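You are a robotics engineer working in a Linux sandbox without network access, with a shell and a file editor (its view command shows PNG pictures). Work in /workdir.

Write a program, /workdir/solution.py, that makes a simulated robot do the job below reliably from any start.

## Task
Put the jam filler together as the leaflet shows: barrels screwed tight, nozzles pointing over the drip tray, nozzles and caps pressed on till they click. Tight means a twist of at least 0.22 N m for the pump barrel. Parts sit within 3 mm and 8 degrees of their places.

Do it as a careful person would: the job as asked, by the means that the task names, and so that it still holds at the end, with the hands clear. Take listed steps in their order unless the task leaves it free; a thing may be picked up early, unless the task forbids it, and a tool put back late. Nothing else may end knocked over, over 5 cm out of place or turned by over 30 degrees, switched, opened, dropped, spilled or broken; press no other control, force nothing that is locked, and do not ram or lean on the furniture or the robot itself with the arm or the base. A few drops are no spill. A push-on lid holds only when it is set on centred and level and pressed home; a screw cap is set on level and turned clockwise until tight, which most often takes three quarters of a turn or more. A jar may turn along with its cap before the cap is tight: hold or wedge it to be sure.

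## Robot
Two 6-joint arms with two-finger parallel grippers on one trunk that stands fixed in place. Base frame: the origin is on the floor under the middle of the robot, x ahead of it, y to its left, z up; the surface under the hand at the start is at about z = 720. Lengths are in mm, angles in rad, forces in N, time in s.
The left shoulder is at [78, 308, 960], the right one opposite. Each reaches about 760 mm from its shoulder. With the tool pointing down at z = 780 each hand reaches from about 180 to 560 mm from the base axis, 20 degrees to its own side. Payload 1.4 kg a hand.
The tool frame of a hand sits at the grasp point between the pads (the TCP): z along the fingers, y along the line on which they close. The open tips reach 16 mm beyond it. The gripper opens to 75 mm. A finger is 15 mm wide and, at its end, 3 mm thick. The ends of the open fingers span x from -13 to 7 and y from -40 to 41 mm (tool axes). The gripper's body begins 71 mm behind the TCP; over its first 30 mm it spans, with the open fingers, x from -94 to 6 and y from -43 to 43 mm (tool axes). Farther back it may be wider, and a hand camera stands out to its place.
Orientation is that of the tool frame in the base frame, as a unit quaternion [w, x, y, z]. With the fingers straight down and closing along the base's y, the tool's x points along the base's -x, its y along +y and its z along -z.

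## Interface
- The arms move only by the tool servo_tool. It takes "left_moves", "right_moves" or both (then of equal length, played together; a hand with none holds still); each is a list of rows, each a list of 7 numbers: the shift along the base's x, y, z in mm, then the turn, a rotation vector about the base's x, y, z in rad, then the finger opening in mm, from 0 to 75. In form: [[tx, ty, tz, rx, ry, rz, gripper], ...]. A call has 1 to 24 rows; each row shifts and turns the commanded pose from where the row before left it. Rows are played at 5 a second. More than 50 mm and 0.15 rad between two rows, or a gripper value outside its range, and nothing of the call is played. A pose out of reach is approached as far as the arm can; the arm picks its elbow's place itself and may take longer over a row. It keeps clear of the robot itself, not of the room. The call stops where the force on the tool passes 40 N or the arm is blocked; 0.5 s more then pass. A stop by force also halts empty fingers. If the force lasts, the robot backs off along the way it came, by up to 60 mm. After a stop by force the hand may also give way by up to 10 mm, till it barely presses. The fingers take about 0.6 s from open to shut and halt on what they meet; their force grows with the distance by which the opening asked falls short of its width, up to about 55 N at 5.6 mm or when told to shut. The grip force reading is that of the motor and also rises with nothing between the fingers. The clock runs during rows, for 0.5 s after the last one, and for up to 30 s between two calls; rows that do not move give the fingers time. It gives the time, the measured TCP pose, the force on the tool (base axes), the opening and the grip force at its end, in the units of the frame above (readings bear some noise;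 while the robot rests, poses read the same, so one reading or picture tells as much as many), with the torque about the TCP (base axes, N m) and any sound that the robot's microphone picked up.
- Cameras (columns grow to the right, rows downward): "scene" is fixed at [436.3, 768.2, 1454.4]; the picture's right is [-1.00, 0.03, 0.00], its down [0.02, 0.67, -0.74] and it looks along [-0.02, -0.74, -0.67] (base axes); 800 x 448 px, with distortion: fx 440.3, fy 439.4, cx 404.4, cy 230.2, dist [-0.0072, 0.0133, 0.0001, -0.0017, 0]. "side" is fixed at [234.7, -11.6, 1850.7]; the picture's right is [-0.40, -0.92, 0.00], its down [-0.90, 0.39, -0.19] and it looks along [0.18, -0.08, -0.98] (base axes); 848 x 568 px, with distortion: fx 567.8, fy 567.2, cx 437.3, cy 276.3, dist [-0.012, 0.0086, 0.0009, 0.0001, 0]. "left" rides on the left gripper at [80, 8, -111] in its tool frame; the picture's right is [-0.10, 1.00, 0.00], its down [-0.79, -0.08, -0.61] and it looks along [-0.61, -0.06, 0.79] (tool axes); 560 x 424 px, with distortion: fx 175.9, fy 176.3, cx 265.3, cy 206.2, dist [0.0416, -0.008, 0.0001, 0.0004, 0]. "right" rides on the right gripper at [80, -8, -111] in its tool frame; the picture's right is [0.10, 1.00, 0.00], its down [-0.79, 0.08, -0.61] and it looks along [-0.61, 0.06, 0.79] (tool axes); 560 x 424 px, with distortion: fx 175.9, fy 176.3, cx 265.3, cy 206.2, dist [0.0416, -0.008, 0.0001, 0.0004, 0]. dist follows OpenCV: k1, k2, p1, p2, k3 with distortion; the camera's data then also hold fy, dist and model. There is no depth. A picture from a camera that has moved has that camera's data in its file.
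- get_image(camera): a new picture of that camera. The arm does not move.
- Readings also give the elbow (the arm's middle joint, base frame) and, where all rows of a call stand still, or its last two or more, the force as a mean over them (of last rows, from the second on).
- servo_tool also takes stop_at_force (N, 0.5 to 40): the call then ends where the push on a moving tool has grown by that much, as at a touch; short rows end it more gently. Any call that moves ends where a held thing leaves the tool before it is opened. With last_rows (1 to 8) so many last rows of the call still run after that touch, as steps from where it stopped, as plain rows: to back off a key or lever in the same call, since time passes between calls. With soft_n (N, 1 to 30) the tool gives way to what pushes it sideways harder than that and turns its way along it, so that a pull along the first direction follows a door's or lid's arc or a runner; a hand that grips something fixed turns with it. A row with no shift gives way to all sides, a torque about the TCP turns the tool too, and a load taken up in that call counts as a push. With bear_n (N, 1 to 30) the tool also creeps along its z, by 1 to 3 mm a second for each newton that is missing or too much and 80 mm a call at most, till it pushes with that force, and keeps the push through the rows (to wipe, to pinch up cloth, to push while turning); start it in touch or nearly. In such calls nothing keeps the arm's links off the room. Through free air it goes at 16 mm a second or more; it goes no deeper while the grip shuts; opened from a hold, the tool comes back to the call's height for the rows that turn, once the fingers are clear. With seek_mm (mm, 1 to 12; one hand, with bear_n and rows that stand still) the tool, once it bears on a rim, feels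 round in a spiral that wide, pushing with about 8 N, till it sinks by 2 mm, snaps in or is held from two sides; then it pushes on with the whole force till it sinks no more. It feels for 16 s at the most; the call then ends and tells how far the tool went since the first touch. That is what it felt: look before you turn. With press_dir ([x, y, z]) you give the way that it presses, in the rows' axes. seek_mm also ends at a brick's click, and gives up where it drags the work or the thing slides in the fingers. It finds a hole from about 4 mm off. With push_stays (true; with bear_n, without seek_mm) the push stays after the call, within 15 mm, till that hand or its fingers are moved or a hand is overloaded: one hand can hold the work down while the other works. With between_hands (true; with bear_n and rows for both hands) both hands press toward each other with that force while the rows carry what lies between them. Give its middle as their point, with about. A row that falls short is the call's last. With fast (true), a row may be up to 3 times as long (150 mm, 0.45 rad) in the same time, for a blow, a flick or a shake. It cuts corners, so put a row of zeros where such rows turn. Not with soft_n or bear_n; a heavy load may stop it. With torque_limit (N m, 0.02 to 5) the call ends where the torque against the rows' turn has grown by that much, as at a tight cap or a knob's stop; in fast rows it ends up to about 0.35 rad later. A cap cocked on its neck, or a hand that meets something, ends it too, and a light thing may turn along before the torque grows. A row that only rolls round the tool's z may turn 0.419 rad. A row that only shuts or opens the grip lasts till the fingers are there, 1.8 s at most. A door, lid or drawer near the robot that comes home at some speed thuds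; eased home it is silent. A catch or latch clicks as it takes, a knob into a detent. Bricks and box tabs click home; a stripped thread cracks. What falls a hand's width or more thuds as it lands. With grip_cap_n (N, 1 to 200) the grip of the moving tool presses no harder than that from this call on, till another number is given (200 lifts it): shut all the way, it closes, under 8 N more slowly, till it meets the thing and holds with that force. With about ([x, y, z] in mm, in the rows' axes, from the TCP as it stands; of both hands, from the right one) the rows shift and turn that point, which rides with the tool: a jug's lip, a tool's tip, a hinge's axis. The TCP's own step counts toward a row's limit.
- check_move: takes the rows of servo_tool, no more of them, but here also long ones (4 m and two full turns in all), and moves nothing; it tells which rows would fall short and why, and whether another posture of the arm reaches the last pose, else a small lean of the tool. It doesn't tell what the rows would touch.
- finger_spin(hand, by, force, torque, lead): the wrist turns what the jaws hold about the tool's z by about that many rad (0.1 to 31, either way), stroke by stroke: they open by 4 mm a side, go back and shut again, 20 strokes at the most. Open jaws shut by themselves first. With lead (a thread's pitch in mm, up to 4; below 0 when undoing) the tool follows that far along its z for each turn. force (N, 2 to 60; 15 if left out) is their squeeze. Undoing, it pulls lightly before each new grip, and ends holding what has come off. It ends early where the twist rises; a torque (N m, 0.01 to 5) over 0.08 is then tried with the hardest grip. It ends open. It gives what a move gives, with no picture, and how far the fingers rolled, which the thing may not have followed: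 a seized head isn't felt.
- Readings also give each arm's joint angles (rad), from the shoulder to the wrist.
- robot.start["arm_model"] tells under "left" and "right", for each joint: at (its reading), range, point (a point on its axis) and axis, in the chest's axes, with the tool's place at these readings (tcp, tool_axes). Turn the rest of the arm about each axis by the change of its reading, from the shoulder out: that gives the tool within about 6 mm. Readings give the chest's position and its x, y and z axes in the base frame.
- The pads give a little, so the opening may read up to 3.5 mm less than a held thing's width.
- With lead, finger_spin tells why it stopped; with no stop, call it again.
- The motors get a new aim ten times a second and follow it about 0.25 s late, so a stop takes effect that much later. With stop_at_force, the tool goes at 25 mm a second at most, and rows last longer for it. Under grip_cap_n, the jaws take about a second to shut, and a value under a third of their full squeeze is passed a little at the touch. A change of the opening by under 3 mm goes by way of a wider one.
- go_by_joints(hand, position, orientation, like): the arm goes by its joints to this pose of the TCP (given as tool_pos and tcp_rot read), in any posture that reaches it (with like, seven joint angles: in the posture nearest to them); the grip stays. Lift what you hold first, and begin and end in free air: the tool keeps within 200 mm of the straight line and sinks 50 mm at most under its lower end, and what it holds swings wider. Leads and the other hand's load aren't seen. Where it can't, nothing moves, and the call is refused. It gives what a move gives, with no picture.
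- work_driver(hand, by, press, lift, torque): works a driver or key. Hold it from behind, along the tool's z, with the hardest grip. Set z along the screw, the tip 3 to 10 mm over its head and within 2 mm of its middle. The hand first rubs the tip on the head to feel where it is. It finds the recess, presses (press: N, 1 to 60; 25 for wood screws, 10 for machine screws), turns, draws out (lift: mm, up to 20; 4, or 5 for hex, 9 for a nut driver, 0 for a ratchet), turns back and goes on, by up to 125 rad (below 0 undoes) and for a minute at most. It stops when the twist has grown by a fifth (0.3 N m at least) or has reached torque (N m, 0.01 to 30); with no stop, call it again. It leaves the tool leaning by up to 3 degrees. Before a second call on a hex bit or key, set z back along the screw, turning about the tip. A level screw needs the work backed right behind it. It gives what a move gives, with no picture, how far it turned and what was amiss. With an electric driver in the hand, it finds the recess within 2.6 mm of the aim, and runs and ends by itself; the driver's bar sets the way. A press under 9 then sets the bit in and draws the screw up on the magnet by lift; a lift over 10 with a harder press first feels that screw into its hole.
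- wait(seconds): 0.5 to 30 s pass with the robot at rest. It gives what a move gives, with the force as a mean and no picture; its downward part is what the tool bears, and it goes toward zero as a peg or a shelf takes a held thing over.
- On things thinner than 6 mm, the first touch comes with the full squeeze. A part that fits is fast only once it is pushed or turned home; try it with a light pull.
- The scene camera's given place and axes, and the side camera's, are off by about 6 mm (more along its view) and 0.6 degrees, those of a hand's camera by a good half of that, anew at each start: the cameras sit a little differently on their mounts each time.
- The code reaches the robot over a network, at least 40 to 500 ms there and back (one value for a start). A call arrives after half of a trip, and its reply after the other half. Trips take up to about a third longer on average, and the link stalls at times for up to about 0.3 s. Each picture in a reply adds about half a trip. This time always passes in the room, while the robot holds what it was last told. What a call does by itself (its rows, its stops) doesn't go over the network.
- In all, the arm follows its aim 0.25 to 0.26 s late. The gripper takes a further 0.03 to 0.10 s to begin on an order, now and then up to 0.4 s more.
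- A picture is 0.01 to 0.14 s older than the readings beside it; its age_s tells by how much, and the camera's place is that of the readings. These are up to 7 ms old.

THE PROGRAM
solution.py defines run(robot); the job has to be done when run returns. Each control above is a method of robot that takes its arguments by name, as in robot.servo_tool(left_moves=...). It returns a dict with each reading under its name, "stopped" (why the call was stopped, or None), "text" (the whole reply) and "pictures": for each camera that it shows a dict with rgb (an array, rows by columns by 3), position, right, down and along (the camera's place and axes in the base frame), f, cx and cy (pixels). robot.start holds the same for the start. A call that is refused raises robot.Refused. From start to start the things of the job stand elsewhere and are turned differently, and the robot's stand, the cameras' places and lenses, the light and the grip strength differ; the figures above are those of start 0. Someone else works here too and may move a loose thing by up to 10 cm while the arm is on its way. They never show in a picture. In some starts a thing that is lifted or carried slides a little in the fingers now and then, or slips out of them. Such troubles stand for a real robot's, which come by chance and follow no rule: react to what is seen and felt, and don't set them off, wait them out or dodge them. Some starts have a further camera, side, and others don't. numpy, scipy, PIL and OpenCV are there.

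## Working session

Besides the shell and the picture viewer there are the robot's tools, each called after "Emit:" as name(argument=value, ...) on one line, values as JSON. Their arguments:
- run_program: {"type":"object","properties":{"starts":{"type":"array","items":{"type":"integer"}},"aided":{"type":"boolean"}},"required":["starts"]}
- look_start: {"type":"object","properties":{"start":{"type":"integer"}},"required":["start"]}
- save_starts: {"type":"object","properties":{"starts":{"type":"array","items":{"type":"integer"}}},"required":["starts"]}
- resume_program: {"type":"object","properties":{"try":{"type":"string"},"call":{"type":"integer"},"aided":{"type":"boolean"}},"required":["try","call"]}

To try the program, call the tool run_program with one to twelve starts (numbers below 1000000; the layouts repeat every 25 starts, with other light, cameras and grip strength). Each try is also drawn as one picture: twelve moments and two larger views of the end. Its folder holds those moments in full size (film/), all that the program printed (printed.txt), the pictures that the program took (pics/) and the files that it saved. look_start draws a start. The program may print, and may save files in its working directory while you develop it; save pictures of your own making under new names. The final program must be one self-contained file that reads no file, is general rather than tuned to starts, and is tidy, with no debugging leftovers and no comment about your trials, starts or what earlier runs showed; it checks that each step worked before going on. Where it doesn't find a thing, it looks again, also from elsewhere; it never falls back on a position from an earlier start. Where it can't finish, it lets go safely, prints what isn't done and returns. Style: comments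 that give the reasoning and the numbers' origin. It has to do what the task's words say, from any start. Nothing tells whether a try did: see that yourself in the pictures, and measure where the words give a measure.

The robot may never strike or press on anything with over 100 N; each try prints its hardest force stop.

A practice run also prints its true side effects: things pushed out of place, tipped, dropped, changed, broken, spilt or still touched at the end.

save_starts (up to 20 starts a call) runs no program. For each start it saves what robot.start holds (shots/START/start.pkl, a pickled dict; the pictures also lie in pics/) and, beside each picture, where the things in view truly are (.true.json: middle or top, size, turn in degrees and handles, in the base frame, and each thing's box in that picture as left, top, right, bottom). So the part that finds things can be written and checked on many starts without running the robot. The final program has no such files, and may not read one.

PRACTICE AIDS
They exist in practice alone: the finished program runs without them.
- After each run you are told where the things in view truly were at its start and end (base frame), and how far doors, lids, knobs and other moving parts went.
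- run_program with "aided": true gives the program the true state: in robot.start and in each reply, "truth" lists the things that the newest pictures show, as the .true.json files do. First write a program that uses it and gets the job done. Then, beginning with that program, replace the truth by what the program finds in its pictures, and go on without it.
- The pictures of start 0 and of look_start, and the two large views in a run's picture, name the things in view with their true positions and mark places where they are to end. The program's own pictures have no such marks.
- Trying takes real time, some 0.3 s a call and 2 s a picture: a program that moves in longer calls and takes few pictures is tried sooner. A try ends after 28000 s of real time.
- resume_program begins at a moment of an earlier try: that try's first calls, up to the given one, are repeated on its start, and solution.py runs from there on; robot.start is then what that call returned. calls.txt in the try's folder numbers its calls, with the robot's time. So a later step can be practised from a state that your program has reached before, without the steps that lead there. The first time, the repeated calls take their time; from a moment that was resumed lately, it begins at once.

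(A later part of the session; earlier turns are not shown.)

```bash
cd /workdir; wc -l src/*.py; cat solution.py; cat src/m1_kin.py src/m2_shapes.py
```

```text
  145 src/m1_kin.py
  312 src/m2_shapes.py
  485 src/m3_world.py
  137 src/m4_find.py
  245 src/m5_plan.py
  151 src/m6_arms.py
  209 src/m7_sight.py
  296 src/m8_job.py
 1980 total
import sys; sys.path[:0]=['/workdir/src','/workdir/dev']
from rig import *
cv2.setNumThreads(1)
def run(robot):
    job=Job(Tap(robot)); job.run(); job.arms.robot.log('END',len(job.fitted),'cpu',time.process_time())
import cv2
import numpy as np
from scipy.spatial.transform import Rotation

HANDS = ("left", "right")
UP = np.array([0.0, 0.0, 1.0])
TABLE = 720.0                       # height of the work surface, from the task


# --------------------------------------------------------------------------
# Rigid motions, as 4 x 4 matrices (stacks of them where that saves loops)
# --------------------------------------------------------------------------

def turn(axis, angle):
    """Rotation about the x (0), y (1) or z (2) axis."""
    angle = np.asarray(angle, float)
    i, j = (axis + 1) % 3, (axis + 2) % 3
    out = np.zeros(angle.shape + (4, 4))
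    out[..., axis, axis] = out[..., 3, 3] = 1
    out[..., i, i] = out[..., j, j] = np.cos(angle)
    out[..., j, i] = np.sin(angle)
    out[..., i, j] = -np.sin(angle)
    return out


def shift(x, y=None, z=None):
    v = np.asarray(x, float) if y is None else np.stack(np.broadcast_arrays(x, y, z), -1)
    out = np.zeros(v.shape[:-1] + (4, 4)) + np.eye(4)
    out[..., :3, 3] = v
    return out


def motion(step):
    """The motion of a shift (3 numbers) and a rotation vector (3 more)."""
    out = shift(step[:3])
    out[:3, :3] = cv2.Rodrigues(np.array(step[3:6], float))[0]
    return out


def between(a, b):
    """Shift and rotation vector, in the outer frame's axes, that take pose a to pose b."""
    spin = Rotation.from_matrix(b[..., :3, :3] @ np.swapaxes(a[..., :3, :3], -1, -2))
    return np.concatenate([b[..., :3, 3] - a[..., :3, 3], spin.as_rotvec()], -1)


def stepped(pose, step):
    """The pose shifted, and turned about its own origin, in the outer frame's axes."""
    out = pose.copy()
    out[:3, :3] = motion(step)[:3, :3] @ pose[:3, :3]
    out[:3, 3] += step[:3]
    return out


def inv(pose):
    return np.linalg.inv(pose)


def apply(pose, points):
    return np.asarray(points, float) @ np.swapaxes(pose[..., :3, :3], -1, -2) + (
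        pose[:3, 3] if pose.ndim == 2 else pose[..., None, :3, 3])


def yaw_of(pose):
    return np.arctan2(pose[..., 1, 0], pose[..., 0, 0])


def lean_of(pose):
    return float(np.arccos(np.clip(pose[2, 2], -1, 1)))


def wrap(angle):
    return (angle + np.pi) % (2 * np.pi) - np.pi


def norm(v):
    return np.linalg.norm(v, axis=-1)


DOWN = np.diag([-1.0, 1.0, -1.0, 1.0])


def tool(heading, tilt):
    """Fingers leaning by tilt from straight down toward heading; they close on a level line."""
    return turn(2, heading) @ turn(1, -np.asarray(tilt)) @ DOWN


# --------------------------------------------------------------------------
# Arm kinematics. The lengths and joint ranges are those of robot.start["arm_model"].
# --------------------------------------------------------------------------

SIDE = {"left": 1.0, "right": -1.0}
UPPER, FORE, WRIST = 264.0, (245.0, 60.0), 74.0
WRIST_TO_TCP = np.array([44.0, 0.0, 166.3])
JOINT_LOW = np.array([-2.583, -1.536, 0.035, -1.536, 0.035, -2.059])
JOINT_HIGH = np.array([3.019, 2.059, 3.054, 1.536, 3.107, 2.059])
JOINT_AXES = (2, 1, 1, 1, 0, 2)


def shoulder(hand):
    return np.array([60.0, 300.0 * SIDE[hand], 960.0])


def chain(hand, q):
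    """The frames of the six joints, and last that of the tool."""
    s, q = SIDE[hand], np.asarray(q, float)
    steps = ((shoulder(hand), -s * q[..., 0]), ((20, 0, 0), q[..., 1]),
             ((0, 0, UPPER), q[..., 2] - np.pi / 2), ((FORE[0], 0, FORE[1]), q[..., 3] - np.pi / 2),
             ((0, 0, -WRIST), s * (q[..., 4] - np.pi / 2)), ((0, 0, 0), s * q[..., 5]))
    frames = [np.eye(4)]
    for axis, (offset, angle) in zip(JOINT_AXES, steps):
        frames.append(frames[-1] @ shift(offset) @ turn(axis, angle))
    return frames[1:] + [frames[-1] @ DOWN @ shift(WRIST_TO_TCP)]


def forward(hand, q):
    return chain(hand, q)[-1]


def joint_lines(hand, frames):
    """A point on each joint's axis, and the axis."""
    s = SIDE[hand]
    axes = [f[..., :3, a] * k for f, a, k in zip(frames, JOINT_AXES, (-s, 1, 1, 1, s, s))]
    return np.stack([f[..., :3, 3] for f in frames[:6]], -2), np.stack(axes, -2)


def inverse(hand, pose):
    """Joint angles with the elbow up, and how far (rad) they keep from every limit."""
    s = SIDE[hand]
    wrist = pose[..., :3, 3] - pose[..., :3, :3] @ WRIST_TO_TCP - shoulder(hand)
    swing = np.arctan2(wrist[..., 1], wrist[..., 0])
    m = turn(2, -swing) @ pose @ DOWN
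    pitch = np.arctan2(m[..., 0, 2], m[..., 2, 2])
    u = np.hypot(wrist[..., 0], wrist[..., 1]) - 20 + WRIST * np.sin(pitch)
    z = wrist[..., 2] + WRIST * np.cos(pitch)
    fore = np.hypot(*FORE)
    cos = (u * u + z * z - UPPER ** 2 - fore ** 2) / (2 * UPPER * fore)
    bend = np.arccos(np.clip(cos, -1, 1))
    q2 = np.arctan2(u, z) - np.arctan2(fore * np.sin(bend), UPPER + fore * np.cos(bend))
    q3 = bend + np.arctan2(FORE[1], FORE[0])
    q = np.stack([-s * swing, q2, q3, pitch - q2 - q3 + np.pi,
                  np.pi / 2 - s * np.arcsin(np.clip(m[..., 1, 2], -1, 1)),
                  s * np.arctan2(m[..., 1, 0], m[..., 1, 1])], -1)
    # A nearly straight elbow is a limit too: there small steps of the tool need large ones of the joints.
    room = np.minimum(np.minimum(q - JOINT_LOW, JOINT_HIGH - q).min(-1), bend - 0.2)
    return q, np.where(cos > 1, 0.8 - cos, room)
from m1_kin import *  #DEV
import sys  #DEV
from functools import cached_property
from scipy.spatial import ConvexHull


# --------------------------------------------------------------------------
# What the things look like. All sizes are measured from pictures of them.
# --------------------------------------------------------------------------

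# For each paint, the change of colour on entering it from something grey. The three colours' rows are nearly
# at right angles to the colour itself, so shading on the part hardly shifts its edge. Steel mirrors the room,
# so any change counts there.
RED, GREEN, BLUE, DARK, LIGHT, STEEL = range(6)
PAINTS = np.array([[0.33, -0.45, -0.47], [-0.53, 0.46, -0.50], [-0.66, -0.30, 0.42],
                   [-1 / 3] * 3, [1 / 3] * 3, [0, 0, 0]], np.float32)


class Shape:
    """Edges to look for, spots of known colour, and solids that hide things and are in the way."""

    def __init__(self, paint=STEEL):
        self.paint = paint
        self.edges = np.zeros((0, 20))
        self.tubes, self.hulls = [], []
        self.spots = np.zeros((0, 3))
        self.corners = np.zeros((0, 3))
        self.labels = []  #DEV

    def edge(self, paint, points, along, step, faces=(0, 0), radius=0.0, slope=0.0, side=0,
             trust=1.0, crease=0.0, sink=0.0):
        """Points of an edge between two faces or, with side, of the outline of a rod of that radius.

        An edge counts by trust where it is an outline. Where both its faces show it counts by crease,
        and seems sunk into the material by its rounding.
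        """
        n = len(points)
        vectors = [np.broadcast_to(v, (n, 3)) for v in (points, along, *faces)]
        numbers = [np.broadcast_to(v, n) for v in (radius, slope, side, step, paint, trust, crease, sink)]
        f = sys._getframe(1); names = []  #DEV
        while f.f_code.co_name in ("line", "rim", "flanks", "tube", "box"): names.append(f.f_code.co_name); f = f.f_back  #DEV
        self.labels += [f"{f.f_lineno}:{names[0] if names else ''} z{np.mean(np.asarray(points)[:, 2]):.0f} " + (f"r{np.ptp(np.asarray(points)[:, 0]) / 2:.0f}" if names[:1] == ["rim"] else f"r{np.mean(radius):.0f}" if side else str(np.round(faces[1])))] * n  #DEV
        self.edges = np.vstack([self.edges, np.column_stack(vectors + numbers)])

    def line(self, paint, a, b, faces, **more):
        a, b = np.array(a, float), np.array(b, float)
        n = max(2, int(norm(b - a) / 5))
        t = np.arange(1, n + 1)[:, None] / (n + 1)
        self.edge(paint, a + t * (b - a), (b - a) / norm(b - a), norm(b - a) / n, faces, **more)

    def rim(self, paint, r, z, up=1, out=1, at=(0, 0), radius=0.0, **more):
        """A level circle between a face that looks up (or down) and a wall that looks out (or in)."""
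        n = int(12 + r)
        a = (np.arange(n) + 0.5) * 2 * np.pi / n
        radial = np.column_stack([np.cos(a), np.sin(a), 0 * a])
        self.edge(paint, (r - out * radius) * radial + (*at, z - up * radius), np.cross(UP, radial),
                  2 * np.pi * r / n, (up * UP, out * radial), radius, **more)

    def flanks(self, paint, a, b, r0, r1=None, **more):
        a, b, r1 = np.array(a, float), np.array(b, float), r0 if r1 is None else r1
        length = norm(b - a)
        n = max(1, int(length / 4))
        t = np.arange(1, n + 1) / (n + 1)
        for side in (-1, 1):
            self.edge(paint, a + t[:, None] * (b - a), (b - a) / length, length / n,
                      radius=r0 + t * (r1 - r0), slope=(r1 - r0) / length, side=side, **more)

    def tube(self, paint, r, z0, z1, bore=0.0, at=(0, 0), show="top side foot", radius=0.0, **more):
        self.tubes.append((*at, bore, r, z0, z1))
        self.corners = np.vstack([self.corners] + [
            (at[0] + r * np.cos(a), at[1] + r * np.sin(a), z)
            for a in np.arange(12) * np.pi / 6 for z in (z0, z1)])
        if "top" in show:
            self.rim(paint, r, z1, at=at, radius=radius, **more)
        if "foot" in show:
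            self.rim(paint, r, z0, up=-1, at=at, radius=min(radius, 1.0), **more)
        if "side" in show:
            self.flanks(paint, (*at, z0), (*at, z1), r, **more)

    def hull(self, points):
        self.hulls.append(np.unique(ConvexHull(points).equations.round(6), axis=0))
        self.corners = np.vstack([self.corners, points])

    def box(self, paint, xs, ys, zs, show="", radius=0.0, **more):
        self.hull([(x, y, z) for x in xs for y in ys for z in zs])
        x0, x1, y0, y1 = xs[0] + radius, xs[1] - radius, ys[0] + radius, ys[1] - radius
        sides = (((x0, y0), (x1, y0), (0, -1, 0)), ((x0, y1), (x1, y1), (0, 1, 0)),
                 ((x0, y0), (x0, y1), (-1, 0, 0)), ((x1, y0), (x1, y1), (1, 0, 0)))
        for name, z, face in (("top", zs[1] - radius, UP), ("foot", zs[0] + radius, -UP)):
            for a, b, normal in sides if name in show else ():
                self.line(paint, (*a, z), (*b, z), (face, np.array(normal)), radius=radius, **more)

    @cached_property
    def ball(self):
        """The middle and radius of a ball round the solids."""
        middle = (self.corners.min(0) + self.corners.max(0)) / 2
        return middle, norm(self.corners - middle).max() + 2

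    def ring_of_spots(self, r, z, n=8):
        a = np.arange(n) * 2 * np.pi / n
        self.spots = np.column_stack([r * np.cos(a), r * np.sin(a), np.full(n, z)])

    def outline(self, eye):
        """For an eye in the shape's frame: the edge points, their tangents and outward normals,
        paints and weights, and which of them are outline rather than crease."""
        e = self.edges
        centre, along, face1, face2 = e[:, 0:3], e[:, 3:6], e[:, 6:9], e[:, 9:12]
        radius, slope, side, _, paint, trust, crease, sink = e[:, 12:].T
        sight = eye - centre
        height = (sight * along).sum(1)
        toward = sight - height[:, None] * along
        distance = norm(toward) + 1e-9
        toward /= distance[:, None]
        across = np.cross(along, toward)
        shown = np.where(side != 0, 1, ((sight * face1).sum(1) > 0) * 1 + ((sight * face2).sum(1) > 0))
        side = np.where(side != 0, side, np.sign((across * (face1 + face2)).sum(1)))
        cos = np.clip((radius + slope * height) / distance, -1, 1)
        out = cos[:, None] * toward + (side * np.sqrt(1 - cos * cos))[:, None] * across
        both = (shown == 2)[:, None]
        points = centre + np.where(both, (radius - sink)[:, None] * (face1 + face2), radius[:, None] * out)
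        return (points, along + slope[:, None] * out, np.where(both, face2 - face1, out),
                paint.astype(int), np.choose(shown, (0, trust, crease)), shown == 1)

    def hides(self, eye, points, skin=1.0):
        """Which points lie behind or inside the solids, these being thinner by skin."""
        ray = points - eye
        ray[np.abs(ray) < 1e-9] = 1e-9
        hit = np.zeros(len(points), bool)
        flat = (ray[:, :2] ** 2).sum(1)
        for x, y, bore, r, z0, z1 in self.tubes:
            a, b = (z0 + skin - eye[2]) / ray[:, 2], (z1 - skin - eye[2]) / ray[:, 2]
            enter, leave = np.maximum(np.minimum(a, b), 0), np.minimum(np.maximum(a, b), 1)
            off = eye[:2] - (x, y)
            half = ray[:, :2] @ off
            near, first, last = (flat * t * t + 2 * half * t + off @ off
                                 for t in (np.clip(-half / flat, enter, leave), enter, leave))
            in_wall = (bore == 0) | (np.maximum(first, last) > (bore + skin) ** 2)
            hit |= (enter < leave) & (near < (r - skin) ** 2) & in_wall
        for planes in self.hulls:
            rate = ray @ planes[:, :3].T
            t = -(planes[:, :3] @ eye + planes[:, 3] + skin) / np.where(rate == 0, 1e-9, rate)
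            hit |= np.where(rate < 0, t, 0).max(1).clip(0) < np.where(rate >= 0, t, 1).min(1).clip(None, 1)
        return hit

    def distance(self, points):
        """How far the points lie outside the solids (below zero: inside)."""
        gap = np.full(len(points), np.inf)
        for x, y, bore, r, z0, z1 in self.tubes:
            rho = np.hypot(points[:, 0] - x, points[:, 1] - y)
            a = np.maximum(rho - r, bore - rho) if bore else rho - r
            b = np.maximum(points[:, 2] - z1, z0 - points[:, 2])
            gap = np.minimum(gap, np.where((a > 0) & (b > 0), np.hypot(a, b), np.maximum(a, b)))
        for planes in self.hulls:
            gap = np.minimum(gap, (points @ planes[:, :3].T + planes[:, 3]).max(1))
        return gap


# The filler's base has its origin on the table midway between the two necks, x away from the robot.
NECKS = ((0.0, 60.0), (0.0, -60.0))
NOZZLE_SOCKETS = ((-40.0, 22.0), (-40.0, -22.0))
HOPPER_SOCKET = (72.0, 0.0)
# The rack has its origin under the hopper.
NOZZLE_HOLDERS = ((-75.0, 55.0), (-75.0, -55.0))


def part_shapes():
    shapes = {}

    s = shapes["base"] = Shape(LIGHT)
    s.box(LIGHT, (-123.3, 108.5), (-99.5, 99.5), (0, 11.5), "top", radius=1, trust=0.3)
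    s.box(LIGHT, (-57, 100), (-87.7, 87.7), (14, 44), "top", radius=2, crease=0.3, sink=1.2)
    for places, r, bore, top in ((NECKS, 16.5, 12.3, 66), (NOZZLE_SOCKETS, 10.6, 6.1, 58.3),
                                 ((HOPPER_SOCKET,), 22.3, 17, 64)):
        for at in places:
            s.tube(STEEL, r, 44, top, bore, at, "top side", trust=0.25)
            s.rim(LIGHT, bore, top, out=-1, at=at, crease=0.7, sink=0.65)
    for y in (-60, 60):
        s.box(LIGHT, (-106, -71), (y - 3, y + 3), (14, 16.8), "top", trust=0.6)
    for x in (-118.5, -59):
        s.box(LIGHT, (x - 2.8, x + 2.8), (-29.5, 29.5), (14, 17), "top", trust=0.6)

    # What stands round the base and is only to be kept clear of: the walls, the leaflet, a tray of tarts.
    s = shapes["room"] = Shape()
    s.box(STEEL, (-600, 600), (-700, -620), (0, 900))
    s.box(STEEL, (470, 600), (-700, 900), (0, 900))
    s.hull([(x, y, z) for y in (-225, 250) for x, z in ((205, 0), (340, 265), (400, 265), (400, 0))])
    s.box(STEEL, (-250, 200), (590, 800), (0, 35))

    s = shapes["rack"] = Shape(RED)         # it is told by the nozzles that stand in it
    s.spots = np.array([(x + a, y + b, 34.0) for x, y in NOZZLE_HOLDERS for a in (-4, 4) for b in (-4, 4)])
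    s.box(DARK, (-99.3, 40.3), (-85.8, 85.8), (-0.8, 6), "top foot", trust=0.4)
    s.tube(DARK, 21.6, 6, 30, show="")
    for at in NOZZLE_HOLDERS:
        s.tube(DARK, 10, 6, 22, at=at, show="")

    s = shapes["tray"] = Shape(DARK)
    s.box(DARK, (-52, 52), (-22.8, 22.8), (0, 3), "foot")
    for sign in (-1, 1):
        s.box(DARK, sorted((52.5 * sign, 55 * sign)), (-25, 25), (2, 18))
        s.box(DARK, (-55, 55), sorted((22.5 * sign, 25 * sign)), (2, 18))
        s.line(DARK, (55 * sign, -22, 18), (55 * sign, 22, 18), (UP, (sign, 0, 0)))
        s.line(DARK, (-52, 25 * sign, 18), (52, 25 * sign, 18), (UP, (0, sign, 0)))
    s.spots = np.array([(x, y, 10.0) for x in (-45, -15, 15, 45) for y in (-16, 16)])

    s = shapes["nozzle"] = Shape(RED)
    s.tube(STEEL, 5, 0, 13, show="")
    s.tube(RED, 10.2, 13, 34)
    s.box(STEEL, (-63.5, -10), (-3.5, 3.5), (20.5, 27.5))
    s.flanks(STEEL, (-12, 0, 24), (-57, 0, 24), 3.7)
    s.ring_of_spots(5, 24, 5)

    s = shapes["valve"] = Shape(GREEN)
    s.tube(GREEN, 11.3, 0.3, 10, radius=0.7)
    s.tube(GREEN, 6.6, 10, 20, show="top side", radius=0.7)
    s.ring_of_spots(6, 7, 5)

    s = shapes["ring"] = Shape(RED)
    s.tube(RED, 22.8, 0, 8, 17.3, radius=1)
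    s.rim(RED, 17.2, 8, out=-1, radius=1)
    s.rim(RED, 17.2, 0, up=-1, out=-1, radius=1)
    s.ring_of_spots(20, 4, 10)

    s = shapes["barrel"] = Shape()
    s.tube(STEEL, 23.2, 0, 17, 17, show="side foot", trust=0.4)
    s.rim(DARK, 22.6, 17.9, trust=0, crease=0.6)
    s.tube(STEEL, 20.8, 17, 70, 17, show="side")
    s.rim(STEEL, 20.8, 70, trust=0.4)
    s.rim(LIGHT, 17.4, 70, out=-1, crease=1, sink=0.65)

    s = shapes["piston"] = Shape(BLUE)
    s.tube(BLUE, 16.2, 0, 15.7, radius=0.7)
    s.tube(STEEL, 7, 15.5, 74.6, show="top side")
    s.tube(STEEL, 4, 74.6, 98, show="side")
    s.ring_of_spots(12, 7)

    s = shapes["bar"] = Shape(RED)
    s.box(STEEL, (-75, 75), (-11, 11), (0, 8), "top", crease=0.5)
    s.box(STEEL, (-75, 75), (-10.8, 10.8), (0, 8), "foot", trust=0.4)
    s.box(RED, (-29.6, 29.6), (-10.2, 10.2), (8, 24), "top foot", radius=1)
    for x in (-60, 60):
        s.rim(LIGHT, 4.8, 8.2, out=-1, at=(x, 0), crease=1)
    s.spots = np.array([(x, y, 16.0) for x in (-24, -8, 8, 24) for y in (-5, 5)])

    s = shapes["cap"] = Shape(DARK)
    s.tube(DARK, 11.3, 0, 21.5, radius=3)
    s.ring_of_spots(5, 11, 5)

    s = shapes["hopper"] = Shape()
    s.tube(STEEL, 16.2, 0, 18.5, show="side foot")
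    s.tube(STEEL, 24, 23, 33, show="")
    s.tube(STEEL, 35, 31, 42, show="")
    s.flanks(STEEL, (0, 0, 18.5), (0, 0, 41.5), 16.2, 45)
    s.tube(STEEL, 45, 41.5, 118, 42.5, crease=0.3)

    s = shapes["follower"] = Shape(GREEN)
    s.tube(GREEN, 40.3, 0, 4.3, show="top foot")
    s.tube(GREEN, 4.9, 4, 43, show="side", trust=0.3)
    s.tube(GREEN, 8.4, 43, 59.6, radius=1.5)
    s.ring_of_spots(33, 2, 12)

    s = shapes["lid"] = Shape(BLUE)
    s.tube(BLUE, 38.2, 0, 7, show="foot")
    s.tube(BLUE, 47.7, 7, 11.5, show="top foot")
    s.tube(BLUE, 9.3, 11.5, 32, show="top side", trust=0.3)
    s.ring_of_spots(40, 9, 12)
    return shapes


# A finger, by levels along the tool's z: (z, how far it reaches back in x, its thickness).
# Its front is flat at x = 7 and its pad lies at half the opening.
FINGER = ((16, -6, 2.5), (14, -6.7, 2.5), (-2, -20.1, 4.3), (-20, -33.5, 9), (-34, -55, 15.3), (-58, -90, 25))


def gripper_shapes():
    shapes = {}
    for sign in (-1, 1):
        s = shapes["finger", sign] = Shape(DARK)
        for levels in (FINGER[:4], FINGER[3:]):
            s.hull([(x, sign * y, z) for z, back, thick in levels
                    for x in (8.5, back - 2) for y in (-1.3, thick + 2)])
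        outer = [(7, sign * y, z) for y, z in ((2.0, 14), (4.8, -4), (8.3, -18), (15.3, -34), (21.8, -50))]
        inner = [(back, 0, z) for z, back, _ in FINGER[1:4]]
        for a, b in zip(outer, outer[1:]):
            s.line(DARK, a, b, ((1, 0, 0), (0, sign, 0.3)))
        for a, b in zip(inner, inner[1:]):
            s.line(DARK, a, b, ((0, -sign, 0), (-0.7, 0, 0.7)))
    s = shapes["palm"] = Shape(DARK)
    s.box(DARK, (-94, 9), (-48, 48), (-90, -58))
    s.tube(DARK, 32, -190, -85, at=(-44, 0), show="")
    s.flanks(DARK, (-44, 0, -88), (-44, 0, -108), 28.17)
    for sign in (-1, 1):
        s.line(DARK, (-20, sign * 36.8, -85), (-55, sign * 36.8, -85), (-UP, (0, sign, 0)))

    # The links, in the frames of their joints, only as things in the way.
    s = shapes["upper arm"] = Shape()
    s.box(STEEL, (-45, 45), (-55, 55), (-45, UPPER + 45))
    s = shapes["forearm"] = Shape()
    s.box(STEEL, (-40, FORE[0] + 35), (-45, 45), (10, 100))
    s = shapes["wrist"] = Shape()
    s.box(STEEL, (-40, 100), (-40, 40), (-WRIST - 35, 35))
    s = shapes["trunk"] = Shape()           # the slab, its post and the arms' feet, with 10 mm to spare
    s.box(STEEL, (-88, 173), (-445, 445), (785, 866))
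    s.tube(STEEL, 70, 0, 1300, show="")
    for hand in HANDS:
        s.tube(STEEL, 60, 860, 1000, at=shoulder(hand)[:2], show="")
    return shapes


SHAPES = {**part_shapes(), **gripper_shapes()}
KINDS = list(SHAPES)
FIXTURES = ("base", "rack")
ROUND = ("valve", "ring", "barrel", "piston", "cap", "hopper", "follower", "lid")
```

```bash
cd /workdir; cat src/m3_world.py
```

```text
from m2_shapes import *  #DEV


# --------------------------------------------------------------------------
# Pictures
# --------------------------------------------------------------------------

def lookup(image, uv):
    uv = uv.astype(np.float32)
    flat = np.resize(uv.reshape(-1, 2), (-(-uv[..., 0].size // 2000), 2000, 2))   # remap limits the sides
    out = cv2.remap(image, flat, None, cv2.INTER_LINEAR)
    return out.reshape((-1,) + image.shape[2:])[:uv[..., 0].size].reshape(uv.shape[:-1] + image.shape[2:])


def camera_pose(picture):
    u, _, v = np.linalg.svd(np.array([picture[k] for k in ("right", "down", "along")], float).T)
    pose = shift(picture["position"])
    pose[:3, :3] = u @ v
    return pose


class View:
    """A picture, its lens, and the best guess of where it was taken from."""

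    def __init__(self, picture, hand=None):
        self.pose, self.hand = camera_pose(picture), hand
        self.focal = np.array([picture["f"], picture.get("fy", picture["f"])])
        self.centre = np.array([picture["cx"], picture["cy"]])
        self.dist = picture.get("dist", (0.0,) * 5)
        self.slot = None            # set once the view has a pose of its own in the filter
        self.robot = []             # the robot's own parts, as they stood
        self.maps = {}
        rgb = np.asarray(picture["rgb"], np.float32)
        self.size = np.array(rgb.shape[1::-1])
        # Brightness and colour cast differ, so the table's colour is scaled to (1, 1, 1).
        table = np.stack(np.meshgrid(np.arange(340, 700, 12), np.arange(-450, 550, 12), [TABLE]), -1)
        uv, seen = self.project(table.reshape(-1, 3))
        colours = lookup(rgb, uv[seen]) if seen.sum() > 100 else rgb[::8, ::8].reshape(-1, 3)
        bright = colours.sum(1)
        low, high = np.percentile(bright, (35, 70))
        grey = np.median(colours[(bright >= low) & (bright <= high)], 0)
        self.image = cv2.GaussianBlur(rgb / np.maximum(grey, 5), (0, 0), 0.6)
        self.rgb = picture["rgb"]  #DEV

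    def project(self, points, margin=3):
        """Pixels of points in the base frame, and which of them fall into the picture."""
        c = (points - self.pose[:3, 3]) @ self.pose[:3, :3]
        depth = np.maximum(c[..., 2], 1e-3)
        x, y = c[..., 0] / depth, c[..., 1] / depth
        r2 = np.minimum(x * x + y * y, 5.0)         # the lens model folds back beyond the corners
        k1, k2, p1, p2, k3 = self.dist
        k = 1 + r2 * (k1 + r2 * (k2 + r2 * k3))
        u = self.focal[0] * (x * k + 2 * p1 * x * y + p2 * (r2 + 2 * x * x)) + self.centre[0]
        v = self.focal[1] * (y * k + p1 * (r2 + 2 * y * y) + 2 * p2 * x * y) + self.centre[1]
        seen = ((depth > 12) & (r2 < 5) & (u > margin) & (v > margin)
                & (u < self.size[0] - 1 - margin) & (v < self.size[1] - 1 - margin))
        return np.stack([np.where(seen, u, -9), np.where(seen, v, -9)], -1), seen

    def gradient(self, points):
        """How the pixels (2 rows) of points in view change as the points move."""
        uv = self.project(points, -9)[0]
        return np.stack([(self.project(points + 0.02 * axis, -9)[0] - uv) / 0.02 for axis in np.eye(3)], -1)

    def colour(self, paint, uv, blur=0.0):
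        """How much these pixels look like this paint, from 0 to 1."""
        if ("colour", paint, blur) not in self.maps:
            top = self.image.max(2)
            if paint == DARK:
                amount = (0.6 - top) * 5
            else:
                lead = self.image[..., paint] - np.delete(self.image, paint, 2).max(2)
                amount = (lead / (top + 0.15) - 0.12) * (3, 5, 6)[paint]
            amount = (np.clip(amount, 0, 1) * 255).astype(np.uint8)
            self.maps["colour", paint, blur] = cv2.GaussianBlur(amount, (0, 0), blur) if blur else amount
        return lookup(self.maps["colour", paint, blur], uv) / np.float32(255)

    def slopes(self, paint, uv):
        """The picture's blurred gradient at these pixels, in the direction of this paint."""
        key = "slopes", min(paint, DARK)
        if key not in self.maps:
            shade = cv2.GaussianBlur(self.image @ PAINTS[key[1]], (0, 0), 0.8)
            self.maps[key] = np.dstack([cv2.Sobel(shade, -1, *d, scale=500) for d in ((1, 0), (0, 1))]).astype(np.int16)
        return lookup(self.maps[key], uv) / np.float32(-4000 if paint == LIGHT else 4000)

    def nearest_edges(self, uv, normal, paint, spread):
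        """Along each normal, the offset (px) and steepness of the likeliest edge of that paint."""
        reach = np.ceil(2.2 * spread.max()) + 1.5
        s = np.arange(-reach, reach + 0.1, 0.5)
        line = uv[:, None] + s[:, None] * normal[:, None]
        sideways = (normal[:, ::-1] * (0.7, -0.7))[:, None]
        profile = (lookup(self.image, line + sideways) + lookup(self.image, line - sideways)) / 2
        fall = profile[:, :-2] - profile[:, 2:]
        steep = np.where((paint == STEEL)[:, None], np.abs(fall.mean(2)), (fall @ PAINTS[paint][..., None])[..., 0])
        a, b, c = steep[:, :-2], steep[:, 1:-1], steep[:, 2:]
        merit = ((b >= a) & (b > c)) * np.sqrt(np.clip(b, 0, 0.4)) * np.exp(-0.5 * (s[2:-2] / spread[:, None]) ** 2)
        best = np.arange(len(uv)), merit.argmax(1)
        a, b, c = a[best], b[best], c[best]
        return s[2:-2][best[1]] + 0.25 * (a - c) / np.minimum(a - 2 * b + c, -1e-6), b * (merit[best] > 0.01)


class Edges:
    """Edge points of the model: whose they are, where, along and outward, their paint, weight and length,
    and whether they are outline."""

    def __init__(self, *columns):
        self.columns = columns
        self.owner, self.point, self.along, self.out, self.paint, self.weight, self.length, self.outer = columns[:8]

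    def only(self, keep):
        return Edges(*(c[keep] for c in self.columns))

    def seen_by(self, view):
        """Add the pixel, the outward normal there, and how a shift of the point moves it along that."""
        self.uv, gradient = view.project(self.point)[0], view.gradient(self.point)
        along, out = ((gradient @ v[..., None])[..., 0] for v in (self.along, self.out))
        self.normal = along[:, ::-1] * (1, -1) / (norm(along)[:, None] + 1e-9)
        self.normal *= np.where((self.normal * out).sum(1) < 0, -1, 1)[:, None]
        self.gradient = (self.normal[:, None] @ gradient)[:, 0]
        self.weight = self.weight * np.minimum(norm(along) * self.length / 4, 1)
        return self


# --------------------------------------------------------------------------
# The world model: one Kalman filter over the arms' errors and all poses
# --------------------------------------------------------------------------

class Thing:
    """A rigid thing. Its pose is given in its holder: another thing, a hand, or (None) the room."""

    def __init__(self, kind, pose, holder=None):
        self.kind, self.shape, self.pose, self.holder = kind, SHAPES.get(kind), pose, holder
        self.slot = None
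        self.fitted = False         # whether it has gone into the filler


def screws(pose, axes=np.eye(3)):
    """How six small steps of a pose (shifts along the axes, turns about them through its origin)
    move space: each column is (v, w) with dX = v + w x X."""
    return np.block([[axes, np.cross(pose[:3, 3], axes.T).T], [np.zeros((3, 3)), axes]])


# An arm's errors: joint zeros, play, where the arm stands, the camera's mount, and sag per lever.
ZERO, PLAY, STAND, MOUNT, SAG = slice(0, 6), slice(6, 12), slice(12, 15), slice(15, 21), slice(21, 24)
PLAY_SPREAD = np.array([2.0, 2.0, 3.0, 3.5, 3.5, 4.0]) * 1e-3
ARM_SPREAD = np.r_[[0.02] * 3, [0.06] * 3, PLAY_SPREAD, [10.0] * 3, [3.5] * 3, [0.005] * 3, [0.008] * 3]
EDGE_NOISE = 0.5                    # px, for 4 px of a clear edge
NARROW, WIDE = (4, 2.2, 1.3, 0.9), (8, 5, 3, 2, 1.3, 0.9)       # px; how far edges are looked for, round by round


def agreement(seen, things):
    """From what a fit returned: the share of these things' outline that was found, and how much was due."""
    due, share = np.array([seen.get(t, (0, 0)) for t in things]).T
    return due @ share / (due.sum() + 1e-6), due.sum()


def doubtful(seen, things, least, enough):
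    """Whether enough of these things' outline was due, and less than the least share was found."""
    share, due = agreement(seen, things)
    return due > enough and share < least


class World:
    def __init__(self):
        self.things = []
        self.errors = {h: np.zeros(len(ARM_SPREAD)) for h in HANDS}
        self.arm_slot = {h: np.arange(len(ARM_SPREAD)) + i * len(ARM_SPREAD) for i, h in enumerate(HANDS)}
        # Blur makes outlines seem a little larger or smaller than they are. Unless that is learnt for each
        # shape, it passes for distance: 0.3 mm on a radius of 15 mm is 3 mm at a hand camera's range.
        self.swell = np.zeros(len(SHAPES))
        self.swell_slot = np.arange(len(SHAPES)) + 2 * len(ARM_SPREAD)
        self.cov = np.diag(np.r_[ARM_SPREAD, ARM_SPREAD, [0.4] * len(SHAPES)] ** 2)
        self.posed = []             # the things and views that have a slot in cov
        self.joints, self.width, self.mount, self.fixed, self.frame_cache = {}, {}, {}, {}, {}

    # ---- the arms

    @staticmethod
    def levers(hand, q):
        """Gravity's lever (in 100 mm) on the elbow and the next two joints, through the gripper."""
        frames = chain(hand, q)
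        points, axes = joint_lines(hand, frames)
        middle = apply(frames[-1], [(-44.0, 0, -110)])
        return np.cross(axes, middle - points)[..., 2:5, 2] / -100

    def joint_error(self, hand, q):
        e = self.errors[hand]
        error = e[ZERO] + e[PLAY] + 0 * q
        error[..., 2:5] += e[SAG] * self.levers(hand, q)
        return error

    def read(self, hand, pose):
        """Take in the tool pose that the motors give. The joints' play changes as they move."""
        q = inverse(hand, pose)[0]
        keep = np.exp(-np.abs(q - self.joints.get(hand, q)) / 0.25 - 0.02)
        slot = self.arm_slot[hand][PLAY]
        self.errors[hand][PLAY] *= keep
        self.cov[slot] *= keep[:, None]
        self.cov[:, slot] *= keep
        self.cov[slot, slot] += (1 - keep ** 2) * PLAY_SPREAD ** 2
        self.joints[hand] = q

    def frames(self, hand):
        q, errors = self.joints[hand], self.errors[hand]
        key = q.tobytes() + errors.tobytes()
        if self.frame_cache.get(hand, (None,))[0] != key:
            self.frame_cache[hand] = key, [shift(errors[STAND]) @ f for f in chain(hand, q + self.joint_error(hand, q))]
        return self.frame_cache[hand][1]

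    def tool(self, hand):
        """Where the tool truly is."""
        return self.frames(hand)[-1]

    def pose_at(self, hand, q):
        """Where the tool truly is at these joint readings."""
        return shift(self.errors[hand][STAND]) @ forward(hand, q + self.joint_error(hand, q))

    def joints_for(self, hand, pose):
        """The joint readings at which the tool truly has this pose, and their room to the limits."""
        q, room = inverse(hand, shift(-self.errors[hand][STAND]) @ pose)
        q = q - self.joint_error(hand, q)
        return q, np.minimum(room, np.minimum(np.minimum(q - JOINT_LOW, JOINT_HIGH - q).min(-1), q[..., 2] - 0.44))

    def robot_parts(self, hand):
        """The arm as things: the gripper held in the hand, the links standing in the room."""
        frames = self.frames(hand)
        return ([Thing(("finger", s), shift(0, s * self.width[hand] / 2, 0), hand) for s in (-1, 1)]
                + [Thing("palm", np.eye(4), hand), Thing("upper arm", frames[1]),
                   Thing("forearm", frames[2]), Thing("wrist", frames[3])])

    # ---- poses and their uncertainty

    def pose(self, thing):
        if thing is None:
            return np.eye(4)
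        if isinstance(thing, str):
            return self.tool(thing)
        return self.pose(thing.holder) @ thing.pose

    def leverage(self, thing):
        """How each number in the filter moves this thing, hand or view (6 rows as in screws)."""
        out = np.zeros((6, len(self.cov)))
        if isinstance(thing, str):
            points, axes = joint_lines(thing, self.frames(thing))
            joints, slot = np.vstack([np.cross(points, axes).T, axes.T]), self.arm_slot[thing]
            out[:, slot[ZERO]] = out[:, slot[PLAY]] = joints
            out[:3, slot[STAND]] = np.eye(3)
            out[:, slot[SAG]] = joints[:, 2:5] * self.levers(thing, self.joints[thing])
        elif isinstance(thing, View):
            if thing.slot is None:
                out = self.leverage(thing.hand)
                out[:, self.arm_slot[thing.hand][MOUNT]] = screws(thing.pose, self.tool(thing.hand)[:3, :3])
            else:
                out[:, thing.slot] = screws(thing.pose)
        elif thing is not None:
            out = self.leverage(thing.holder)
            if thing.slot is not None:
                out[:, thing.slot] = screws(self.pose(thing), self.pose(thing.holder)[:3, :3])
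        return out

    def give_slot(self, item, spread=np.zeros(6), tied=None):
        """Enter a pose into the filter: tied (6 rows) to what is there, with that much more doubt."""
        tied = np.zeros((6, len(self.cov))) if tied is None else tied
        cross = tied @ self.cov
        if item.slot is None:
            item.slot = np.arange(6) + len(self.cov)
            self.cov, cross, tied = np.pad(self.cov, (0, 6)), np.pad(cross, ((0, 0), (0, 6))), np.pad(tied, ((0, 0), (0, 6)))
            self.posed.append(item)
        self.cov[item.slot], self.cov[:, item.slot] = cross, cross.T
        self.cov[np.ix_(item.slot, item.slot)] = cross @ tied.T + np.diag(np.square(spread))

    def drop_slot(self, item):
        self.cov = np.delete(np.delete(self.cov, item.slot, 0), item.slot, 1)
        self.posed.remove(item)
        for other in self.posed:
            other.slot = other.slot - 6 * (other.slot > item.slot)
        item.slot = None

    def put(self, thing, holder, pose, spread):
        """Say where a thing is in a holder, and how well that is known."""
        thing.holder, thing.pose = holder, pose
        self.give_slot(thing, spread)
        if thing not in self.things:
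            self.things.append(thing)
        return thing

    def forget(self, thing):
        self.things.remove(thing)
        self.drop_slot(thing)

    def doubt(self, thing, spread, pivot=None):
        """The thing may have shifted, and turned about its origin or a pivot, by that much in its holder."""
        spread = np.diag(np.asarray(spread, float))
        if pivot is not None:
            spread[:3, 3:] = np.cross(spread[3:, 3:], thing.pose[:3, 3] - pivot).T
        self.cov[np.ix_(thing.slot, thing.slot)] += spread @ spread.T

    def hand_over(self, thing, holder):
        """The thing stays where it is, and goes with another holder from now on."""
        pose = self.pose(thing)
        tied = np.linalg.solve(screws(pose, self.pose(holder)[:3, :3]), self.leverage(thing) - self.leverage(holder))
        thing.holder, thing.pose = holder, inv(self.pose(holder)) @ pose
        self.give_slot(thing, tied=tied)

    def keep_view(self, view, camera=None):
        """Give a view a pose of its own, so that it can serve after the arms have moved on."""
        view.robot = [Thing(p.kind, self.pose(p)) for p in view.robot]
        self.give_slot(view, tied=np.linalg.solve(screws(view.pose), self.leverage(camera or view)))

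    def correct(self, step, view):
        for hand in HANDS:
            self.errors[hand] += step[self.arm_slot[hand]]
        self.swell = self.swell + step[self.swell_slot]
        for item in self.posed:
            item.pose = stepped(item.pose, step[item.slot])
        if view.slot is None:
            view.pose = self.tool(view.hand) @ stepped(self.mount[view.hand], self.errors[view.hand][MOUNT])

    # ---- pictures

    def new_view(self, camera, picture):
        view = View(picture, camera if camera in HANDS else None)
        if view.hand:
            self.read(camera, view.pose @ inv(self.mount[camera]))
            self.correct(np.zeros(len(self.cov)), view)
        view.robot = [part for hand in HANDS for part in self.robot_parts(hand)]
        self.cov[self.swell_slot, self.swell_slot] += 0.04 ** 2     # it changes with what lies behind the edge
        if not view.hand:
            if camera not in self.fixed:
                self.fixed[camera] = Thing("camera", view.pose)
                self.give_slot(self.fixed[camera], [6.0] * 3 + [0.011] * 3)     # the task's 6 mm and 0.6 degrees
            view.pose = self.fixed[camera].pose
            self.keep_view(view, self.fixed[camera])
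        return view

    def hidden(self, view, points, screens, but=None):
        """Which points the screens hide from the camera; but names, for each point, a thing that is not to count."""
        eye = view.pose[:3, 3]
        rays = (points - eye) / norm(points - eye)[:, None]
        hit = np.zeros(len(points), bool)
        for thing in screens:
            pose = self.pose(thing)
            middle, size = apply(pose, thing.shape.ball[0]), thing.shape.ball[1]
            far = norm(middle - eye)
            near = ~hit & ((size >= far) | (rays @ (middle - eye) > np.sqrt(max(far ** 2 - size ** 2, 0))))
            if but is not None:
                near &= but != thing
            if near.any():
                back = inv(pose)
                hit[near] = thing.shape.hides(apply(back, eye), apply(back, points[near]))
        return hit

    def edges(self, view, things, alone=False):
        """The edge points of these things that the view should show, with the rest of the room there or not."""
        columns = []
        for i, thing in enumerate(things):
            pose = self.pose(thing)
            points, along, out, paint, weight, outer = thing.shape.outline(apply(inv(pose), view.pose[:3, 3]))
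            points = points + self.swell[KINDS.index(thing.kind)] * outer[:, None] * out
            columns.append((np.full(len(points), i), apply(pose, points), along @ pose[:3, :3].T,
                            out @ pose[:3, :3].T, paint, weight, thing.shape.edges[:, 15], outer,
                            np.arange(len(points)),  #DEV
                            ))
        e = Edges(*(np.concatenate(c) for c in zip(*columns)))
        e = e.only((e.weight > 0) & view.project(e.point, 6)[1])
        # The gripper's solids are drawn generously and would hide its own edges.
        but = np.array([t if t in view.robot else None for t in things])[e.owner]
        screens = things if alone else dict.fromkeys(things + self.things + view.robot)
        return e.only(~self.hidden(view, e.point, screens, but)).seen_by(view)

    def fit(self, view, things=None, spreads=NARROW):
        """Update the filter so that the model's edges lie on the picture's, searching ever more narrowly.

        Returns for each thing how much edge should show (in lengths of 4 px) and the share found.
        """
        if things is None:
            things = self.things + [p for p in view.robot if view.hand and p.holder == view.hand]
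        total = np.zeros(len(self.cov))
        for spread in spreads:
            e = self.edges(view, things)
            if len(e.point) < 5:
                return {thing: (0.0, 0.0) for thing in things}
            camera, push = self.leverage(view), np.hstack([e.gradient, np.cross(e.point, e.gradient)])
            slopes = np.zeros((len(push), len(self.cov)))
            for i in np.unique(e.owner):
                own = e.owner == i
                slopes[own] = push[own] @ (self.leverage(things[i]) - camera)
                slopes[own, self.swell_slot[KINDS.index(things[i].kind)]] = ((e.gradient * e.out).sum(1) * e.outer)[own]
            used = np.flatnonzero(np.abs(slopes).max(0) > 1e-7)
            slopes, prior = slopes[:, used], self.cov[np.ix_(used, used)]
            window = np.minimum(spread, np.sqrt(((slopes @ prior) * slopes).sum(1) * 3 + 0.8))
            offset, steep = view.nearest_edges(e.uv, e.normal, e.paint, window)
            clear = steep ** 2 / (steep ** 2 + 0.05 ** 2)
            target, miss = offset + slopes @ total[used], offset
            for _ in range(4):
                weight = e.weight * clear / (1 + (miss / (0.7 * window)) ** 2) ** 2 / EDGE_NOISE ** 2
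                info = slopes.T @ (slopes * weight[:, None])
                blend = np.eye(len(used)) + info @ prior
                pull = np.linalg.solve(blend, slopes.T @ (weight * target))
                miss = target - slopes @ (prior @ pull)
            step = self.cov[:, used] @ pull - total
            self.correct(step, view)
            total += step
        self.cov -= self.cov[:, used] @ np.linalg.solve(blend, info) @ self.cov[used]
        self.cov = (self.cov + self.cov.T) / 2
        self.last = e, miss, steep, things  #DEV
        found = (np.abs(miss) < 0.8) & (steep > 0.035)
        due, got = (np.bincount(e.owner, e.weight * k, len(things)) for k in (1, found))
        return {thing: (due[i], got[i] / max(due[i], 1e-6)) for i, thing in enumerate(things)}

    def aim(self, view):
        """A hand's camera may look several degrees off at first, too far for the edges to be matched:
        try turns of it, keep the one that puts the most spots on their colours, and feed it to the filter."""
        spots = {paint: np.vstack([np.zeros((0, 3))] + [apply(self.pose(t), t.shape.spots) for t in self.things
                                                       if t.shape.paint == paint and t.holder not in HANDS and t.kind != "rack"])
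                 for paint in (RED, GREEN, BLUE)}
        eye, best = view.pose[:3, 3], np.zeros(3)
        for degrees, count, blur in ((1.5, 6, 2.5), (0.5, 3, 1.0)):
            steps = np.radians(degrees) * np.arange(-count, count + 1)
            turns = best + np.stack(np.meshgrid(steps, steps, steps), -1).reshape(-1, 3)
            back = Rotation.from_rotvec(turns).as_matrix()
            score = -0.5 * (norm(turns) / 0.1) ** 2
            for paint, points in spots.items():
                if len(points):
                    score += view.colour(paint, view.project(eye + (points - eye) @ back)[0], blur).sum(1)
            best = turns[score.argmax()]
        # The turn found stands for shifts as well, so it is the spots' pixels that are measured.
        points = np.vstack(list(spots.values()))
        goal, seen = view.project(eye + (points - eye) @ Rotation.from_rotvec(best).as_matrix())
        total = np.zeros(len(self.cov))
        for _ in range(3):
            uv, still = view.project(points)
            pts, miss = points[seen & still], (goal - uv)[seen & still].ravel()
            gradient = view.gradient(pts).reshape(-1, 3)
            slopes = -np.hstack([gradient, np.cross(pts.repeat(2, 0), gradient)]) @ self.leverage(view)
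            gain = self.cov @ slopes.T @ np.linalg.inv(slopes @ self.cov @ slopes.T + 36 * np.eye(len(miss)))
            step = gain @ (miss + slopes @ total) - total
            self.correct(step, view)
            total += step

    def snapshot(self):
        return (self.cov.copy(), {h: e.copy() for h, e in self.errors.items()}, self.swell,
                [(item, item.pose) for item in self.posed])

    def restore(self, snapshot, view):
        cov, errors, self.swell, poses = snapshot
        self.cov, self.errors = cov.copy(), {h: e.copy() for h, e in errors.items()}
        for item, pose in poses:
            item.pose = pose
        self.correct(np.zeros(len(cov)), view)

    def family(self, fixture):
        return [t for t in self.things if fixture in (t, t.holder)]

    def take_in(self, view, anew=False):
        """Fit a picture. If what stands in the room doesn't match, try in turn what would explain that: more
        play in the joints or a fixture that has slid; an elbow that stands up to 0.06 rad higher than it reads,
        as it can at full stretch; and, with anew, a camera that looks several degrees off.
        Returns what fit does, or None (and learns nothing) where all that fails."""
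        before, best = self.snapshot(), (0.5, None, self.snapshot())
        standing = [t for t in self.things if t.holder not in HANDS]
        astray = []
        for level in range(2 if not view.hand else 5 if anew else 4):
            self.restore(before, view)
            if level and view.hand:
                slot = self.arm_slot[view.hand][PLAY]
                self.cov[slot, slot] += (0.02 if level == 4 else 0.012) ** 2
                self.errors[view.hand][PLAY][2] -= (0, 0, 0.03, 0.06, 0)[level]
                self.correct(np.zeros(len(self.cov)), view)
            for fixture in astray if level == 1 else ():
                self.doubt(fixture, [4, 4, 0, 0, 0, 0.02])
            if level == 4:
                self.aim(view)
            seen = self.fit(view, spreads=WIDE if level else NARROW)
            # No single thing is to decide, since it may have been moved; an empty picture passes.
            due, share = np.array([(min(seen[t][0], 40), seen[t][1]) for t in standing] + [(8, 0.6)]).T
            score = due @ share / due.sum()
            astray = [t for t in standing if t.kind in FIXTURES and doubtful(seen, self.family(t), 0.45, 40)]
            self.level = level  #DEV
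            if score > 0.5 and not astray:
                return seen
            if score - 0.05 * level > best[0]:
                best = score - 0.05 * level, seen, self.snapshot()
        self.restore(best[2], view)
        self.level = 9  #DEV
        return best[1]
```

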